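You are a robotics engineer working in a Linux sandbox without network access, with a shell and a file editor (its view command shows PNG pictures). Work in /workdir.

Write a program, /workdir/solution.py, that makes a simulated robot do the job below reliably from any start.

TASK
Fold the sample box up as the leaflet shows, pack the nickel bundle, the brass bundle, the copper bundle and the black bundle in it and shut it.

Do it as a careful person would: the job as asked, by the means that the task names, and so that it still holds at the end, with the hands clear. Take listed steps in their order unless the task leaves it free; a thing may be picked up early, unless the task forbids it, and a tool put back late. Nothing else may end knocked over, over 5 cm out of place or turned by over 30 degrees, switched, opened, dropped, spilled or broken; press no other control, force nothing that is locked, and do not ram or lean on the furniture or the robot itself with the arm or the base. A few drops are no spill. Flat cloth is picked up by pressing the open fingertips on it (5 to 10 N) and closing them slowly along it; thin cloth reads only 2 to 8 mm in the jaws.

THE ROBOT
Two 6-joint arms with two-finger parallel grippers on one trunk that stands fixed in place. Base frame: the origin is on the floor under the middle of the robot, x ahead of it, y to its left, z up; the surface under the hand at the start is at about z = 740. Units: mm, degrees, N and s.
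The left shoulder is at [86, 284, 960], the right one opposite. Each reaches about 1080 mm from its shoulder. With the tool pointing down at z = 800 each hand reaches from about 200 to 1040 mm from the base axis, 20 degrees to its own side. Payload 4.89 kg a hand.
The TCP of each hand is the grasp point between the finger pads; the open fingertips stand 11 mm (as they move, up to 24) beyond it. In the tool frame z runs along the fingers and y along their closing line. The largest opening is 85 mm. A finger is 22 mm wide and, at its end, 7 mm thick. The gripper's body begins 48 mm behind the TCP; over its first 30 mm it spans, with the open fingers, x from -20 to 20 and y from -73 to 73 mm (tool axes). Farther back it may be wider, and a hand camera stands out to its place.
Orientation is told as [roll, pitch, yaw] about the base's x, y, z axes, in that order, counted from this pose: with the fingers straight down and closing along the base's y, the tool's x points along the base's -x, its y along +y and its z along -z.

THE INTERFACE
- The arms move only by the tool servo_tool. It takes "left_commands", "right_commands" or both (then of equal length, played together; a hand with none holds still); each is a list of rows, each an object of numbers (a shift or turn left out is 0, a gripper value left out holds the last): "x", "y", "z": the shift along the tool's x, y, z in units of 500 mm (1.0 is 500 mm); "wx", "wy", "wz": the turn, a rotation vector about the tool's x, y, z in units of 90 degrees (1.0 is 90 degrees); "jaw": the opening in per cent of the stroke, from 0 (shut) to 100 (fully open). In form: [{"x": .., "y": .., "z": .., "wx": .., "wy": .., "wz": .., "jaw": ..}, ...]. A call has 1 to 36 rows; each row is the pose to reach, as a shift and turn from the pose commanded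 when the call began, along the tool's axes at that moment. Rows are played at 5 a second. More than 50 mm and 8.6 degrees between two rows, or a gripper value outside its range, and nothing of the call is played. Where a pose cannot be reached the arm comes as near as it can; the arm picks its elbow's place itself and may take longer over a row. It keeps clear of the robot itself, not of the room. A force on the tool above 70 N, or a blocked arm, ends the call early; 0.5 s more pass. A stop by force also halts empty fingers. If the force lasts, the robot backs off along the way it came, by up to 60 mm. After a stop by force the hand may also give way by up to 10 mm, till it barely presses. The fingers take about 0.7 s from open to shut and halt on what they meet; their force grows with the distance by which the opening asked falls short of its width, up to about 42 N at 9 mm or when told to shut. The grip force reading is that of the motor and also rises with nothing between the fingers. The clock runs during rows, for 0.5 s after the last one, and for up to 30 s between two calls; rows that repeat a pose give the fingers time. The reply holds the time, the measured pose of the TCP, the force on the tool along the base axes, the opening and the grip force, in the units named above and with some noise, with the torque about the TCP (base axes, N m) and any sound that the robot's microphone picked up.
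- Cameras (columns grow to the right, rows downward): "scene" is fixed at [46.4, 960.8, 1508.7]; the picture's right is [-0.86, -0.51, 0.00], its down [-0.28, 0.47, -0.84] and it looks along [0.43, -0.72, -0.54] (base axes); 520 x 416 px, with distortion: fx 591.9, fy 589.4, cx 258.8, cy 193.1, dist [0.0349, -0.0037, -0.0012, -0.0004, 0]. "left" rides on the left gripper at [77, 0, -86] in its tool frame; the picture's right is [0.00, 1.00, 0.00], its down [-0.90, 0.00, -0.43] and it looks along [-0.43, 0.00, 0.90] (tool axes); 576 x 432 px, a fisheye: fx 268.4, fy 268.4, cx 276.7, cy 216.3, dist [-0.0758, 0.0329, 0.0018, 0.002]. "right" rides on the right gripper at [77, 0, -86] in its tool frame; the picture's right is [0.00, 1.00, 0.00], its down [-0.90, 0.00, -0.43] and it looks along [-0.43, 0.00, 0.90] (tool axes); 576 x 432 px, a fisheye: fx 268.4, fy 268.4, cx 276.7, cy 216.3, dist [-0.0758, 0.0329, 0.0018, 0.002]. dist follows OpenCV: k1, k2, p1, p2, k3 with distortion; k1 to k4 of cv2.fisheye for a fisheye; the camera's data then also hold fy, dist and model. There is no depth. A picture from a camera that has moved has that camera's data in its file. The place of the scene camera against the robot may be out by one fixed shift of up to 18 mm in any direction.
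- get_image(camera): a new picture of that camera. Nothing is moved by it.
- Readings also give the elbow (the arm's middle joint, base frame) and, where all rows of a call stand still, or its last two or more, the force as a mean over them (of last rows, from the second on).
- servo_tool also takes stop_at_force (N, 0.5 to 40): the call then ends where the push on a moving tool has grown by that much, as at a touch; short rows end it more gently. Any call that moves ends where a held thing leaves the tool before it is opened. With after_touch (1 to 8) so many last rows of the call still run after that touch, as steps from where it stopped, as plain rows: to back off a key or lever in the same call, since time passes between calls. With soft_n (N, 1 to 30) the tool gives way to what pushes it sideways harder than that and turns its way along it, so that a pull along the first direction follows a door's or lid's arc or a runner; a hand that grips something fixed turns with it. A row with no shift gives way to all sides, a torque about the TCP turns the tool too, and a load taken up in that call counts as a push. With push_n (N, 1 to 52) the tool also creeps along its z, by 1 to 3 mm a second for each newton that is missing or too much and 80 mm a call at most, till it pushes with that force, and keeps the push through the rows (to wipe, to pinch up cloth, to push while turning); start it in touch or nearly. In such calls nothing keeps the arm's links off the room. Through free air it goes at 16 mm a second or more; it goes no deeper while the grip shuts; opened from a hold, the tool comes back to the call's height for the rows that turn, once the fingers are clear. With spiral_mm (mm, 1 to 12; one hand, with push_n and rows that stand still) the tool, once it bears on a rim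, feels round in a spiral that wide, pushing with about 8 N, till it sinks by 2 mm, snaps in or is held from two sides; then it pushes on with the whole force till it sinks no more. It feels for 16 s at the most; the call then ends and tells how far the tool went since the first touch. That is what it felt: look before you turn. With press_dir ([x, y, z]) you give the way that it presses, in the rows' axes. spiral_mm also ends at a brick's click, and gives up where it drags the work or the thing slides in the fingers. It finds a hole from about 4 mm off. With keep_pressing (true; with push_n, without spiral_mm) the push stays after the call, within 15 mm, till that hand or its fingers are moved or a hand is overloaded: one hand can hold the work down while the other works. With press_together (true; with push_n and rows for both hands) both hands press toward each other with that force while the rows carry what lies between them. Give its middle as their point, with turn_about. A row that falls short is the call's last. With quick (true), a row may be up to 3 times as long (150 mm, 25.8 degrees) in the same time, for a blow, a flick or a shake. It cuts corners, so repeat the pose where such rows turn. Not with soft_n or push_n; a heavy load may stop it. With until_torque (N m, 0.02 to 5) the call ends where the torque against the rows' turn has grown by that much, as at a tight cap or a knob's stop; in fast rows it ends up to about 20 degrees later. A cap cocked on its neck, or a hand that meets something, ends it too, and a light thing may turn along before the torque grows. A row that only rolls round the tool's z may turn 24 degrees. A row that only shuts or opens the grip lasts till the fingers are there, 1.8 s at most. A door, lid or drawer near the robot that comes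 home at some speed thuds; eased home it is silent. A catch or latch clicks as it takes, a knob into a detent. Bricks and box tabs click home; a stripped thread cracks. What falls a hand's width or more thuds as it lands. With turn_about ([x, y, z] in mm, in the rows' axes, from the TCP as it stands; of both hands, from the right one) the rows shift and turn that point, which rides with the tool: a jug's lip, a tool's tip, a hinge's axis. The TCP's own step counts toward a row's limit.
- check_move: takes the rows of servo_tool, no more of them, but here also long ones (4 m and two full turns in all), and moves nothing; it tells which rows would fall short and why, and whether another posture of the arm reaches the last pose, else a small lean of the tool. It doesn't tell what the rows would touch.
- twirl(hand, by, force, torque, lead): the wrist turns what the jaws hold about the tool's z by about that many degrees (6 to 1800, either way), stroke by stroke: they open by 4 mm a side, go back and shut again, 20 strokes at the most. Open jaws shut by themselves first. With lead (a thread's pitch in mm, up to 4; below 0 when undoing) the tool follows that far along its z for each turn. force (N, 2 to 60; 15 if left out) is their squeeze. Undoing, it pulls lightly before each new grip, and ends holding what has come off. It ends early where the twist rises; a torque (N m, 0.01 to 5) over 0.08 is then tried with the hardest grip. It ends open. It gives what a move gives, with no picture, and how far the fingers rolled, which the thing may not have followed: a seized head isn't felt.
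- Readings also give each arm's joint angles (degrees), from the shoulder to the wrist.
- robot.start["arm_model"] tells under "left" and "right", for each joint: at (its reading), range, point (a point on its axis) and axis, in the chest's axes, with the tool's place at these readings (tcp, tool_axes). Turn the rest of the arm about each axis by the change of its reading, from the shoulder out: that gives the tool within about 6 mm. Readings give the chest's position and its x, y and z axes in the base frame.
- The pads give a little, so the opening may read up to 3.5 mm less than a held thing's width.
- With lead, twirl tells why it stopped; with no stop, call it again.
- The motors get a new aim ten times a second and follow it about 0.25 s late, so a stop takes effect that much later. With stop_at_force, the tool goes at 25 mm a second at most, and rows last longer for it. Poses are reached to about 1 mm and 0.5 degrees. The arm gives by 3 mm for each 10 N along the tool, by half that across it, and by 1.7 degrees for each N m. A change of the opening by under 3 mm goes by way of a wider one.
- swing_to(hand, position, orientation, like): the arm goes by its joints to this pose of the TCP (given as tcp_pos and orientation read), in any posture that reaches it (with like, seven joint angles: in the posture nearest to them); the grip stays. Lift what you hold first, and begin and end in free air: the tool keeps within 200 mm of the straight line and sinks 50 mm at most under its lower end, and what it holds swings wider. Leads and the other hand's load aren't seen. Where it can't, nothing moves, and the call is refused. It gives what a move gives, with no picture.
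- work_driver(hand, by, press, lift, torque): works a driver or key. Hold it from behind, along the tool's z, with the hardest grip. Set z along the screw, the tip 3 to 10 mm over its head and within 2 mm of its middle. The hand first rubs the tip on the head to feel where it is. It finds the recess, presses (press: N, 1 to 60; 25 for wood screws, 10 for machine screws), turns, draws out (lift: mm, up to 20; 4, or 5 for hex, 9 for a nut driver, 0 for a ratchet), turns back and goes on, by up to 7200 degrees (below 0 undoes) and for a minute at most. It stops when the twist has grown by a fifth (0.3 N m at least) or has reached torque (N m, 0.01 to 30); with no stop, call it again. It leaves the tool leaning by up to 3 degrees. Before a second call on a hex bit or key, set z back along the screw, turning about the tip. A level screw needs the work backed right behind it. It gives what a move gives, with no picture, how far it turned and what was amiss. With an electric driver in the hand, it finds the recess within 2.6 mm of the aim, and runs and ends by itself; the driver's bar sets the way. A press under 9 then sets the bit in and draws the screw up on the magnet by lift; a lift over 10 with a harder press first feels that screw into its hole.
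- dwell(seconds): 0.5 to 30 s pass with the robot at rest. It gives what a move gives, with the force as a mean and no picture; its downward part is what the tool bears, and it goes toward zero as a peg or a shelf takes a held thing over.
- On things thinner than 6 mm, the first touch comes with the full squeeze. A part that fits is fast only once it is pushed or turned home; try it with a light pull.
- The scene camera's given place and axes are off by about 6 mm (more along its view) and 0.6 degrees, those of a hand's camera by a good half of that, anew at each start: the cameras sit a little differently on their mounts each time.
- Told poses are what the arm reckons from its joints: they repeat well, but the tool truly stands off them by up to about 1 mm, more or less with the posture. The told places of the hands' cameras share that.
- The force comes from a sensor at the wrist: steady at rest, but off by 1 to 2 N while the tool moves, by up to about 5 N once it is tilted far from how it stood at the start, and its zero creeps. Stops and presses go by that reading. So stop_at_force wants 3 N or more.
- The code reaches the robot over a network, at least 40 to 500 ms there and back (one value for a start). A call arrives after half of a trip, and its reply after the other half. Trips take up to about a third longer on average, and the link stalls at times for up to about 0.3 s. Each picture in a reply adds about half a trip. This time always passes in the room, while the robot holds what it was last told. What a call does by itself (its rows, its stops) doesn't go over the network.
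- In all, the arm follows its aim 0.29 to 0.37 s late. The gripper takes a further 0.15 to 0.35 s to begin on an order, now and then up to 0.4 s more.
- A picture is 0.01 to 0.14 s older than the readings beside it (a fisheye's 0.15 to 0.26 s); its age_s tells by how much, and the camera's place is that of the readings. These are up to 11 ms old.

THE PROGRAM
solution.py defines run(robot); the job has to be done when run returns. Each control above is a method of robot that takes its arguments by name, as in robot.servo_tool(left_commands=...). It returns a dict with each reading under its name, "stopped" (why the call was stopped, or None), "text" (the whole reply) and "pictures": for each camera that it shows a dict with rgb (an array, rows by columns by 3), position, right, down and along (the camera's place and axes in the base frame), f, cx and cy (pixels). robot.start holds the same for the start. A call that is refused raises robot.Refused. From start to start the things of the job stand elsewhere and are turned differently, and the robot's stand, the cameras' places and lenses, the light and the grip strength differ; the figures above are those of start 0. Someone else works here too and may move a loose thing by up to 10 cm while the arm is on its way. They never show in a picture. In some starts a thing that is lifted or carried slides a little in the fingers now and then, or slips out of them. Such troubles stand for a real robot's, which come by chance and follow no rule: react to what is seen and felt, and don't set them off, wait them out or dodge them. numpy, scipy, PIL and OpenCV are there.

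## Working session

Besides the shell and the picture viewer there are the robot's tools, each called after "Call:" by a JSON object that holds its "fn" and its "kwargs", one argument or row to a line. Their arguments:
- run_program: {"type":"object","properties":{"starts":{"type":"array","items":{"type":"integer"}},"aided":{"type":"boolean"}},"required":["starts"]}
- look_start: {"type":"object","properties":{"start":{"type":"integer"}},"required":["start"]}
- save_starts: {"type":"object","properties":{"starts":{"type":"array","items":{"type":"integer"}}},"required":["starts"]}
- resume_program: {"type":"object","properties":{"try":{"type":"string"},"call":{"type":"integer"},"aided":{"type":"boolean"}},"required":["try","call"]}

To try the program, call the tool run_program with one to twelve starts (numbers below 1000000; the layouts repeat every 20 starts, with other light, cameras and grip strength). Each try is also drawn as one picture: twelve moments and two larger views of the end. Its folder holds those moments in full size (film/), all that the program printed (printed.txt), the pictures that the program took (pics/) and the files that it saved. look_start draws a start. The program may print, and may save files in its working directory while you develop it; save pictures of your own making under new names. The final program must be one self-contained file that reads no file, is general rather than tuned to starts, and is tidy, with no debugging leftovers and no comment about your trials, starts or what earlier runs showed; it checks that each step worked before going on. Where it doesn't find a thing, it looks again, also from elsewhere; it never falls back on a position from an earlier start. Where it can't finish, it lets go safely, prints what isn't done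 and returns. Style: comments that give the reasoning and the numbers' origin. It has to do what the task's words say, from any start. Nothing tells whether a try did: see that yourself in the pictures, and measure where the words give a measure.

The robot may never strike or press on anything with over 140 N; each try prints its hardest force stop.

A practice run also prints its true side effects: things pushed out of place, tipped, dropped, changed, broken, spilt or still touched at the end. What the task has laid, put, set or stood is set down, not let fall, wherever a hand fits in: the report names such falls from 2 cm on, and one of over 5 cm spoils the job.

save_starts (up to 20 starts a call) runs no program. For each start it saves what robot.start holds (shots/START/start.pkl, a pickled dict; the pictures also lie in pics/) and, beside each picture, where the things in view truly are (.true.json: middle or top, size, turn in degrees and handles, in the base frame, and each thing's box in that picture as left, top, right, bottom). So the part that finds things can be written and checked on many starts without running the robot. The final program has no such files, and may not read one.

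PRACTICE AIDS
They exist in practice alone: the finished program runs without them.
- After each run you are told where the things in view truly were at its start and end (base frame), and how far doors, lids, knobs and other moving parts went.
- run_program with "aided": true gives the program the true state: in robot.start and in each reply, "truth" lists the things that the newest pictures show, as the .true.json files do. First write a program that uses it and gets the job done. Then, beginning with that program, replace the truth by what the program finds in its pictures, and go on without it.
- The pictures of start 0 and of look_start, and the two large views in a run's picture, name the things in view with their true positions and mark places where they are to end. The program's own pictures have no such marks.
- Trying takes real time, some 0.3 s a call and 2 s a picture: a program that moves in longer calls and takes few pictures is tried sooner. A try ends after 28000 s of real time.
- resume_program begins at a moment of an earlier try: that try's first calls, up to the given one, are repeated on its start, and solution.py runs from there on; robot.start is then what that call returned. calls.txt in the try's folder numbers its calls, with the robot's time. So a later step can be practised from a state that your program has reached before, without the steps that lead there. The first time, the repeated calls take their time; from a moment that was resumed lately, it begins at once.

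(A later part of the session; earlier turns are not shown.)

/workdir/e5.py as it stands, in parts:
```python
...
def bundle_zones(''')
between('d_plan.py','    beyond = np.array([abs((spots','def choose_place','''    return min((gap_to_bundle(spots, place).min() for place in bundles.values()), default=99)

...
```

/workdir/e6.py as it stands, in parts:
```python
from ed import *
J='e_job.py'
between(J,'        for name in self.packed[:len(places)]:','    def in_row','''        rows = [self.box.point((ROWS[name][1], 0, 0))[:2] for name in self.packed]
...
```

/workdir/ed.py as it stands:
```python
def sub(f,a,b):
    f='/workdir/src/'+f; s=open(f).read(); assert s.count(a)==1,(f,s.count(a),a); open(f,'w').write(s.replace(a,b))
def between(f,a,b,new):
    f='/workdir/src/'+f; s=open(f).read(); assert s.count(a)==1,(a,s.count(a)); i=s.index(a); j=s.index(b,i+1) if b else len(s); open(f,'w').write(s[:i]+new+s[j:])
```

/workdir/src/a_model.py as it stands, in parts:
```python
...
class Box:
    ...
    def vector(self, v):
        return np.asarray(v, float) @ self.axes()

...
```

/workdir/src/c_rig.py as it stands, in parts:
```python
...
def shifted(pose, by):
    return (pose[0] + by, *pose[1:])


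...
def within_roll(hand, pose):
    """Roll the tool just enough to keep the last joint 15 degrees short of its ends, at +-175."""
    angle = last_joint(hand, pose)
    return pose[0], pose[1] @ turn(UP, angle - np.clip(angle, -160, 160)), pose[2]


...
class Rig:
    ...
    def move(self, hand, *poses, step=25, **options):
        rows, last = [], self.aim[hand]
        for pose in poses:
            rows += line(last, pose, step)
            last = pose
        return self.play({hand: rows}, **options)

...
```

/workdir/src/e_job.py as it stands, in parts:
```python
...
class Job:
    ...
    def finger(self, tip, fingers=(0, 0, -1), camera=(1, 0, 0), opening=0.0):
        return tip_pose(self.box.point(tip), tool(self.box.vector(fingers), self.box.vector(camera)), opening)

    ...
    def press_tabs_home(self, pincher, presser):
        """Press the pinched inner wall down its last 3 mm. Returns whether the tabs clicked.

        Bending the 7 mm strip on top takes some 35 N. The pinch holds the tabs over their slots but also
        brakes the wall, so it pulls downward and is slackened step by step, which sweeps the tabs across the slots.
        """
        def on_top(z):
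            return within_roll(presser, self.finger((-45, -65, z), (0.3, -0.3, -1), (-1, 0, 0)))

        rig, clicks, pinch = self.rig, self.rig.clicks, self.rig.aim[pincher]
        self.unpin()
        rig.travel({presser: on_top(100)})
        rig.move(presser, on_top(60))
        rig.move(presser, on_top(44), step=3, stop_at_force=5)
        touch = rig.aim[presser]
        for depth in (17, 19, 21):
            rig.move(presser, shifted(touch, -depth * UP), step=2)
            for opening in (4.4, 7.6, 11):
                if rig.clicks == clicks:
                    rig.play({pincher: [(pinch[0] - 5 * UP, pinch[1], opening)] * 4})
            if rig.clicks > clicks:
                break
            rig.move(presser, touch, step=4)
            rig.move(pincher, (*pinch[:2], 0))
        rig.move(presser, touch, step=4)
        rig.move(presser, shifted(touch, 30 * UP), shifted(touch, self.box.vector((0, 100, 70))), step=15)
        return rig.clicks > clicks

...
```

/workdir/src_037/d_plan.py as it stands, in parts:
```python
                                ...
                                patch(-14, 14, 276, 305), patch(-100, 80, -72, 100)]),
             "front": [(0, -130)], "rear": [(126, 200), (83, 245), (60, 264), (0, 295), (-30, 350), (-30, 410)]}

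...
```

```bash
cd /workdir && python - <<'E'
from ed import *
sub('d_plan.py','''"rear": [(126, 200), (83, 245), (60, 264), (0, 295), (-30, 350), (-30, 410)]}''','''"rear": [(126, 200), (83, 250), (60, 264), (0, 295), (-40, 350), (-40, 410), (-40, 475)]}''')
E
./mk && python fake2.py 2 3 4 5 8 10 11 12 13 15 16 17 18; W=200 ./P 037/33 9 60
```

```text
2  [-24  14   4]  [  0   0 -12] | r 299 fold_wing(80,262,283) x 256 fold_wing(125,182,375) R 785 fold_side(-63,240,420) j 162 latch_front_(-118,108,358) raise 320 (-49,414,285) shut_ 308 (-44,443,302)
3  [0 0 0]  [  0 -84 -16] | r 296 fold_wing(85,253,284) x 206 fold_side(138,0,375) R 797 pack(-174,260,340) j 161 latch_front_(-118,108,358) raise 335 (39,545,531) shut_ 334 (0,-182,411)
4  [ 12 -14 -32]  [ 0  0 28] | r 292 straighten_s(115,-30,375) x 225 fold_side(137,0,375) R 697 pack(-232,170,436) j 131 fold_side(0,-169,332) raise 318 (-71,560,498) shut_ 310 (-64,560,430)
5  [0 0 0]  [12  0 28] | r 299 fold_wing(85,253,284) x 202 fold_ears(109,104,375) R 823 pack(-174,277,340) j 138 latch_front_(-118,108,358) raise 335 (40,540,532) shut_ 335 (40,540,532)
8  [ 24 -14  -4]  [  0   0 -12] | r 297 latch_front_(38,-291,313) x 260 fold_side(137,0,375) R 785 pack(-182,303,477) j 156 latch_front_(-118,108,358) raise 331 (-41,619,520) shut_ 331 (-41,605,484)
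10  [-12  14   0]  [ 0  0 -8] | r 307 fold_ears(109,-103,375) x 272 fold_wing(125,182,375) R 798 pack(-262,287,477) j 140 latch_front_(-118,108,358) raise 320 (-105,595,503) shut_ 309 (-90,587,441)
11  [ 12 -14 -16]  [0 0 8] | r 299 fold_wing(80,262,283) x 198 fold_side(138,0,375) R 730 pack(-206,181,477) j 143 latch_front_(-118,108,358) raise 318 (-55,486,486) shut_ 311 (-46,465,336)
12  [0 0 0]  [36 14 16] | r 294 fold_wing(80,262,283) x 257 fold_ears(110,104,375) R 843 pack(-200,149,477) j 150 latch_front_(-118,108,358) raise 335 (3,480,531) shut_ 335 (3,480,531)
13  [0 0 0]  [ 0  0 12] | r 304 fold_wing(80,262,283) x 277 fold_wing(125,182,375) R 800 pack(-185,135,477) j 139 latch_front_(-118,108,358) raise 327 (-49,414,285) shut_ 315 (-44,443,302)
15  [0 0 0]  [12 84 16] | r 295 fold_wing(80,262,283) x 223 fold_ears(109,104,375) R 775 fold_side(-120,209,420) j 145 latch_front_(-118,108,358) raise 318 (-57,453,471) shut_ 308 (-44,443,302)
16  [-12   0   0]  [ 0  0 12] | r 319 shut_lid(-52,510,399) x 249 fold_wing(125,181,375) R 804 pack(-205,271,477) j 134 latch_front_(-118,108,358) raise 325 (-59,523,498) shut_ 319 (-52,510,399)
17  [36 14  0]  [12 84 -4] | r 291 fold_wing(80,262,283) x 185 fold_side(138,0,375) R 815 fold_side(-30,248,420) j 171 latch_front_(-118,108,358) raise 335 (9,530,532) shut_ 335 (9,530,532)
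18  [12  0  0]  [24 56  0] | r 294 fold_wing(80,262,283) x 193 fold_side(137,0,375) R 806 pack(-174,279,340) j 156 latch_front_(-118,108,358) raise 316 (-57,455,471) shut_ 306 (-45,443,302)
== step 9 call 115 roll the front wall over and latch it  [305s/709]
#116 308s latch_front_wall:1115  F(37.5,-124.6,105.1) F(2,-0,1) j65.1 |  
#117 310s latch_front_wall:1116  F(37.2,-68.5,38.5) F(3,-1,1) j65.1 |  
#118 313s latch_front_wall:1117  F(37.3,-46.0,43.0) F(1,-4,2) j65.9 | FRW=80 
#119 314s latch_front_wall:1119  F(37.2,-53.9,36.4) F(2,-1,2) j43.3 | FRW=84 WT=9 IW=90 
#120 316s latch_front_wall:1119  F(37.3,-53.2,34.7) F(3,2,12) j40.6 | FRW=85 WT=6 IW=98 NS=80 NFE=91 
#121 318s latch_front_wall:1119  F(37.3,-54.6,28.1) F(1,1,2) j32.4 | FRW=88 WT=11 IW=112 NS=83 NFE=89 FS=83 FFE=89 STOP row 1 (left hand): the held thing left the tool
#122 319s latch_front_wall:1119  F(37.6,-55.5,27.5) F(0,4,2) j32.8 | IW=113 
#123 321s latch_front_wall:1119  F(37.8,-57.0,24.6) F(1,5,5) j28.1 | FRW=90 WT=16 IW=121 NS=84 NFE=90 FS=84 FFE=90 
#124 322s latch_front_wall:1119  F(37.8,-58.0,22.7) F(2,9,7) j21.8 | WT=24 IW=123 NS=85 FS=85 
#125 324s latch_front_wall:1119  F(37.6,-60.2,21.2) F(1,11,6) j17.6 | WT=33 IW=125 NS=86 FS=86 
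#126 326s latch_front_wall:1119  F(37.7,-63.2,18.5) F(-0,10,1) j12.5 | WT=48 IW=123 NS=87 FS=87 box=449,-1,y153 
#127 328s latch_front_wall:1120  F(37.6,-64.8,17.2) F(-2,4,1) j9.4 | FRW=91 WT=57 IW=122 
#128 329s unpin:883  R(1.9,29.9,13.4) F(-1,1,2) | WT=58 IW=121 box=449,1,y153 
#129 331s unpin:885  R(1.8,29.7,114.3) F(-1,2,2) | NS=88 FS=88 box=449,0,y153 
#130 335s press_tabs_home:1145  R(-44.2,-65.4,100.6) F(-1,1,1) | WT=59 box=449,1,y153 
#131 336s press_tabs_home:1146  R(-44.3,-66.0,61.5) F(-0,1,2) |  
#132 338s press_tabs_home:1147  R(-44.1,-65.9,52.3) F(-0,1,3) | IW=120 STOP row 6 (right hand): the force on the tool changed by as much as was asked
#133 341s press_tabs_home:1150  R(-45.0,-68.6,48.8) F(4,-2,31) | WT=60 box=450,0,y153 
#134 342s press_tabs_home:1153  F(37.8,-65.9,16.9) F(2,-0,12) j9.4 | IW=119 
#135 344s press_tabs_home:1153  F(37.7,-65.8,16.9) F(-2,0,0) j9.4 | WT=61 
#136 347s press_tabs_home:1153  F(37.9,-65.8,16.1) F(0,1,-0) j11.3 | IW=116 box=449,0,y153 
#137 349s press_tabs_home:1156  R(-44.4,-65.7,51.8) F(-1,0,1) | FRW=90 WT=57 IW=119 box=447,1,y151 
#138 350s press_tabs_home:1157  F(37.8,-65.7,17.3) F(0,2,-0) j9.8 | FRW=91 WT=58 IW=121 box=448,0,y152 
#139 353s press_tabs_home:1150  R(-45.5,-69.1,47.4) F(3,-4,33) | WT=59 IW=120 
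#140 355s press_tabs_home:1153  F(37.7,-65.2,16.6) F(3,3,9) j9.4 | WT=60 
#141 358s press_tabs_home:1153  F(37.9,-65.4,16.6) F(1,2,3) j9.4 | IW=119 
#142 360s press_tabs_home:1153  F(37.3,-65.3,16.0) F(1,2,-0) j11.3 | IW=117 
#143 362s press_tabs_home:1156  R(-43.7,-65.4,51.3) F(-0,0,0) | FRW=90 WT=56 IW=119 box=446,0,y150 
#144 363s press_tabs_home:1157  F(37.8,-66.1,16.6) F(1,3,-1) j9.8 | FRW=91 WT=58 IW=121 box=448,0,y152 
#145 366s press_tabs_home:1150  R(-45.5,-69.7,47.2) F(4,-3,38) | WT=59 IW=120 box=448,0,y153 
#146 368s press_tabs_home:1153  F(37.8,-65.4,15.9) F(1,0,9) j9.4 | WT=60 
#147 370s press_tabs_home:1153  F(37.7,-65.4,15.9) F(-2,-0,0) j9.4 | IW=119 
#148 373s press_tabs_home:1153  F(37.9,-65.4,15.5) F(-1,2,-0) j10.9 | WT=61 IW=117 
#149 375s press_tabs_home:1156  R(-44.0,-65.8,52.1) F(-0,1,1) | FRW=90 WT=58 IW=119 box=446,0,y150 
#150 376s press_tabs_home:1157  F(37.8,-65.6,16.8) F(1,2,-2) j9.4 | FRW=91 WT=59 IW=120 box=449,0,y153 
#151 378s press_tabs_home:1158  R(-44.2,-66.1,52.7) F(-1,-0,2) | box=448,0,y153 
#152 381s press_tabs_home:1159  R(-43.4,34.2,122.0) F(-0,1,1) | box=450,0,y153 
#153 385s latch_front_wall:1123  F(37.9,-69.4,38.3) F(2,-0,1) j65.1 | FRW=52 WT=33 IW=80 NS=81 NFE=85 FS=81 FFE=85 box=444,-11,y154 
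#154 387s latch_front_wall:1124  F(37.8,-126.0,105.3) F(2,0,1) j65.1 |  
!! HITCH the tabs did not click into their slots
#155 389s withdraw:904  F(37.8,-130.2,110.3) F(2,0,1) j85.0 |  
#156 391s withdraw:905  F(38.3,-130.3,200.3) F(2,0,1) j85.0 |  
#157 393s withdraw:905  R(-43.7,33.8,200.7) F(-0,1,0) |  
#158 398s overview:758  F(65.3,-191.0,400.1) F(-0,0,0) R(-112.8,167.1,401.0) F(0,0,-0) |  
#159 398s overview:759 LOOK |  
#160 398s overview:759 LOOK |  
  fit 0.88 [444.4 -10.6 243.3] err(-0.2,-0.5,-0.7)
  bundles  black err[-1.8 -0.9 -0.5] copper err[ 2.2 -0.3 -4.8] brass err[-1.   0.8  2.7] nickel err[  2.   11.2 -13. ]
#161 407s park:752  F(296.6,-444.0,265.8) F(-0,-0,0) R(-169.7,484.0,267.6) F(-0,-0,0) |  
  move [0. 0. 0.]
#162 411s pin:864  R(-1.8,25.6,107.6) F(-1,2,2) |  
#163 411s glance:841 LOOK |  
  fit 0.93 [443.1 -11.5 242.9] err(0.6,0.9,-1.1)
#164 413s pin:867  R(-0.4,25.2,60.3) F(-1,1,3) |  
#165 416s pin:868  R(-0.4,25.3,10.6) F(-1,1,3) |  
#166 417s pin:871  R(-0.7,25.0,7.5) F(-0,3,6) | box=445,-10,y154 
#167 419s pin:872  R(-0.6,25.1,7.0) F(3,3,35) |  
#168 424s inspect:829  F(-85.8,-80.4,145.1) F(-0,0,0) |  
#169 424s inspect:830 LOOK |  
```

```bash
cd /workdir && for s in 29 31 39 24 36 18; do echo "--- $s"; W=150 ./P 037/$s 9 60 | grep -A9 'latch_front_wall:1120' | grep -v 'unpin:885\|:1145\|:1146' | head -9 | cut -d' ' -f4- ; done; echo --- 33 retry; W=150 ./P 037/33 9 100 | tail -n +60 | grep -A11 'latch_front_wall:1120'| cut -d' ' -f4-;  echo --- 35; W=150 ./P 037/35 9 100 | grep -A10 'latch_front_wall:1120'| cut -d' ' -f4-
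```

```text
--- 29
 F(37.2,-65.2,18.3) F(-5,-0,2) j9.2 | FRW=91 WT=57 IW=122 
 R(3.2,25.7,13.1) F(-1,-2,1) | WT=58 IW=121 box=455,96,y-168 
 R(-44.7,-64.7,52.6) F(0,-2,2) | IW=120 box=455,96,y-168 STOP row 5 (right hand): the force on the tool changed by as m
 R(-45.4,-65.5,51.7) F(11,3,37) | WT=60 IW=119 box=456,96,y-168 
 F(36.6,-65.2,16.0) F(-2,-1,7) j9.7 | FRW=90 WT=81 IW=100 BW=-1 NS=89 FS=89 box=457,96,y-168  heard: click, click
 R(-45.1,-64.9,52.9) F(1,-2,1) | BW=0 box=457,96,y-167 
 R(-45.5,35.1,123.2) F(1,-2,1) |  
--- 31
 F(37.8,-65.3,18.6) F(-0,-2,2) j9.7 | FRW=91 WT=55 IW=123 
 R(0.9,27.6,15.4) F(3,1,1) | WT=58 IW=121 
 R(-45.7,-65.4,52.8) F(2,1,4) |  STOP row 5 (right hand): the force on the tool changed by as much as was asked
 R(-46.1,-66.6,51.1) F(9,3,38) | WT=60 IW=119 
 F(37.1,-64.8,16.2) F(0,-2,8) j9.7 | FRW=90 WT=81 IW=99 BW=-1 NS=89 FS=89 box=349,67,y169  heard: click, click
 R(-46.1,-65.5,52.7) F(2,-0,2) | BW=0 box=349,67,y170 
 R(-46.3,34.3,122.6) F(2,-0,2) | box=349,67,y169 
--- 39
 F(37.7,-64.2,18.4) F(-2,5,0) j9.2 | WT=56 
 R(3.8,26.7,13.0) F(-0,1,-0) | WT=58 IW=121 box=492,85,y-164 
 R(-45.0,-64.6,52.8) F(-0,1,1) | WT=59 box=492,85,y-164 STOP row 6 (right hand): the force on the tool changed by as mu
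 R(-45.5,-65.4,51.6) F(9,2,36) | WT=60 IW=120 
 F(37.2,-65.1,17.5) F(-1,-2,10) j9.2 | FRW=90 WT=65 IW=115 box=493,85,y-164 
 F(36.9,-65.1,17.3) F(-3,-1,0) j9.7 | WT=80 IW=100 BW=-1 NS=89 FS=89  heard: click, click
 R(-44.7,-64.4,52.6) F(0,2,0) | IW=101 BW=0 
--- 24
 F(37.6,-65.3,18.1) F(-2,1,0) j9.2 | WT=57 IW=122 
 R(0.4,29.4,12.7) F(-0,1,1) | WT=58 box=369,154,y148 
 R(-44.4,-65.2,52.3) F(0,1,2) |  STOP row 6 (right hand): the force on the tool changed by as much as was asked
 R(-44.5,-66.8,50.9) F(4,4,34) | WT=59 IW=120 box=369,153,y148 
 F(37.8,-65.5,17.7) F(2,-1,13) j9.2 | FRW=90 WT=64 IW=116 
 F(37.7,-65.5,17.6) F(-2,-2,0) j9.6 | WT=74 IW=106 BW=-1 box=370,153,y148 
 F(37.5,-65.7,17.8) F(-1,-1,0) j10.4 | WT=84 IW=97 NS=89 FS=89  heard: click, click
--- 36
 F(37.7,-65.9,18.4) F(-1,-0,1) j9.2 | FRW=91 WT=56 IW=123 
 R(3.1,27.6,13.1) F(-0,1,-0) | WT=58 IW=121 
 R(-45.1,-65.6,52.5) F(-0,1,1) |  STOP row 6 (right hand): the force on the tool changed by as much as was asked
 R(-45.3,-66.6,50.8) F(6,4,35) | WT=59 IW=120 
 F(37.4,-65.8,17.9) F(2,-2,13) j9.2 | FRW=90 WT=62 IW=117 
 F(37.2,-65.8,17.9) F(-2,-1,1) j9.6 | WT=80 IW=100 BW=-1 NS=89 FS=89 box=403,93,y161  heard: click, click
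 R(-44.9,-65.9,51.9) F(-0,0,-0) | BW=0 box=403,93,y160 
--- 18
 F(37.5,-65.2,17.9) F(1,4,-0) j9.1 | FRW=91 WT=57 IW=122 
 R(1.8,24.5,15.8) F(1,0,1) | WT=58 IW=121 box=344,-8,y175 
 R(-45.0,-64.4,52.9) F(0,-0,2) | IW=120 STOP row 5 (right hand): the force on the tool changed by as much as was asked
 R(-45.4,-65.7,51.5) F(11,7,44) | WT=60 IW=119 box=344,-8,y175,t2 
 F(36.8,-65.1,15.2) F(-0,-2,7) j9.6 | FRW=90 WT=83 IW=98 BW=-1 NS=89 FS=89 box=345,-8,y175  heard: click, click
 R(-45.6,-64.3,52.3) F(1,-1,1) | WT=84 IW=97 BW=0 
 R(-45.3,35.1,122.2) F(0,-1,2) |  
--- 33 retry
 F(37.7,-65.2,17.3) F(-1,-1,1) j9.4 | WT=57 NS=88 FS=88 STOP row 1 (left hand): the held thing left the tool
 F(37.9,-65.2,17.3) F(-4,1,-7) j9.4 | WT=58 IW=121 
 R(0.7,27.2,13.5) F(-1,1,2) | WT=59 IW=120 box=445,-9,y154 
 R(1.0,28.4,114.4) F(-1,1,2) | box=444,-9,y154 
 R(-44.8,-64.7,100.1) F(-0,1,1) | box=445,-9,y154 
 R(-44.9,-64.8,60.3) F(-0,1,1) | box=444,-9,y154 
 R(-45.3,-64.9,52.4) F(-1,1,2) |  STOP row 6 (right hand): the force on the tool changed by as much as was asked
 R(-45.0,-65.8,51.2) F(5,6,38) | WT=60 IW=119 box=445,-9,y154 
 F(38.8,-65.7,15.8) F(-1,-1,5) j9.8 | FRW=90 WT=73 IW=107 BW=-1 box=445,-9,y155 
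 F(38.6,-65.6,15.8) F(-2,-1,0) j9.8 | WT=85 IW=96 NS=89 FS=89 box=446,-10,y155  heard: click, click
 R(-44.3,-65.2,52.0) F(-0,1,1) | BW=0 box=445,-9,y155 
 R(-44.6,35.8,121.5) F(-0,1,1) | box=445,-9,y154 
 F(38.9,-65.6,15.3) F(-1,-0,0) j25.4 | FRW=89 WT=83 
--- 35
 F(37.5,-65.0,19.0) F(-1,-3,2) j9.3 | WT=56 IW=122 
 R(5.0,28.9,15.3) F(-1,-0,0) | WT=58 IW=121 box=367,-42,y157 
 R(4.8,28.7,115.1) F(-1,-0,0) |  
 R(-45.1,-65.2,100.8) F(-1,-1,2) | WT=59 
 R(-45.2,-65.1,60.4) F(-1,-1,1) |  
 R(-45.5,-65.9,52.6) F(-1,-2,2) | IW=120 STOP row 6 (right hand): the force on the tool changed by as much as was asked
 R(-46.8,-68.5,47.9) F(1,-7,31) |  
 F(37.6,-63.7,18.6) F(1,-1,13) j9.3 | WT=60 IW=119 box=367,-43,y157 
 F(37.5,-63.7,18.5) F(-3,-0,0) j9.3 |  
 F(37.5,-63.5,18.5) F(-1,1,-1) j10.7 | WT=61 IW=116 box=367,-43,y156 
 R(-45.4,-65.1,52.3) F(-1,-1,1) | FRW=90 WT=56 IW=120 box=365,-42,y155 
--
 F(37.9,-66.1,18.7) F(-2,-3,1) j9.3 | FRW=91 WT=59 IW=121 NS=88 FS=88 
 R(2.7,26.5,16.3) F(-1,0,0) | IW=120 box=362,-55,y158 
 R(2.6,26.8,116.1) F(-1,-0,0) |  
 R(-45.3,-65.3,100.4) F(-1,-0,2) |  
 R(-45.2,-65.4,60.3) F(-1,-1,2) |  
 R(-45.7,-65.5,52.3) F(-0,-1,2) | WT=60 STOP row 6 (right hand): the force on the tool changed by as much as was asked
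 R(-46.3,-67.0,51.0) F(7,2,43) | FRW=90 WT=61 IW=118 
 F(37.6,-66.0,17.5) F(-1,-2,9) j9.3 | WT=71 IW=110 BW=-1 box=363,-55,y158 
 F(37.6,-65.9,17.5) F(-1,-2,-0) j9.6 | WT=85 IW=96 NS=89 FS=89 box=363,-55,y159  heard: click, click
 R(-45.5,-65.2,51.7) F(-0,-1,1) | BW=0 
 R(-45.7,35.1,122.2) F(-1,-1,1) | box=363,-55,y158 
```

```bash
cd /workdir && python - <<'E'
from ed import *
sub('e_job.py','''            return within_roll(presser, self.finger((-45, -65, z), (0.3, -0.3, -1), (-1, 0, 0)))
''','''            # The wall's ridge, at Y = -62, has to meet the flat of the fingertips' end, not its corner.
            return within_roll(presser, self.finger((-45, -63.5, z), (0.3, -0.3, -1), (-1, 0, 0)))
''')
sub('e_job.py','''            rig.move(presser, touch, step=4)
            rig.move(pincher, (*pinch[:2], 0))
''','''            touch = shifted(touch, self.box.vector((0, 1, 0)))
            rig.move(presser, touch, step=4)
            rig.move(pincher, (*pinch[:2], 0))
''')
E
./mk && python fake.py left | head -20
```

```text
!! HITCH the nickel bundle has slipped out of the fingers
!! HITCH the brass bundle has slipped out of the fingers
!! HITCH the copper bundle has slipped out of the fingers
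!! HITCH the black bundle has slipped out of the fingers
== DONE [802s/2]
!! HITCH the nickel bundle has slipped out of the fingers
!! HITCH the brass bundle has slipped out of the fingers
!! HITCH the copper bundle has slipped out of the fingers
!! HITCH the black bundle has slipped out of the fingers
== DONE [828s/3]
```

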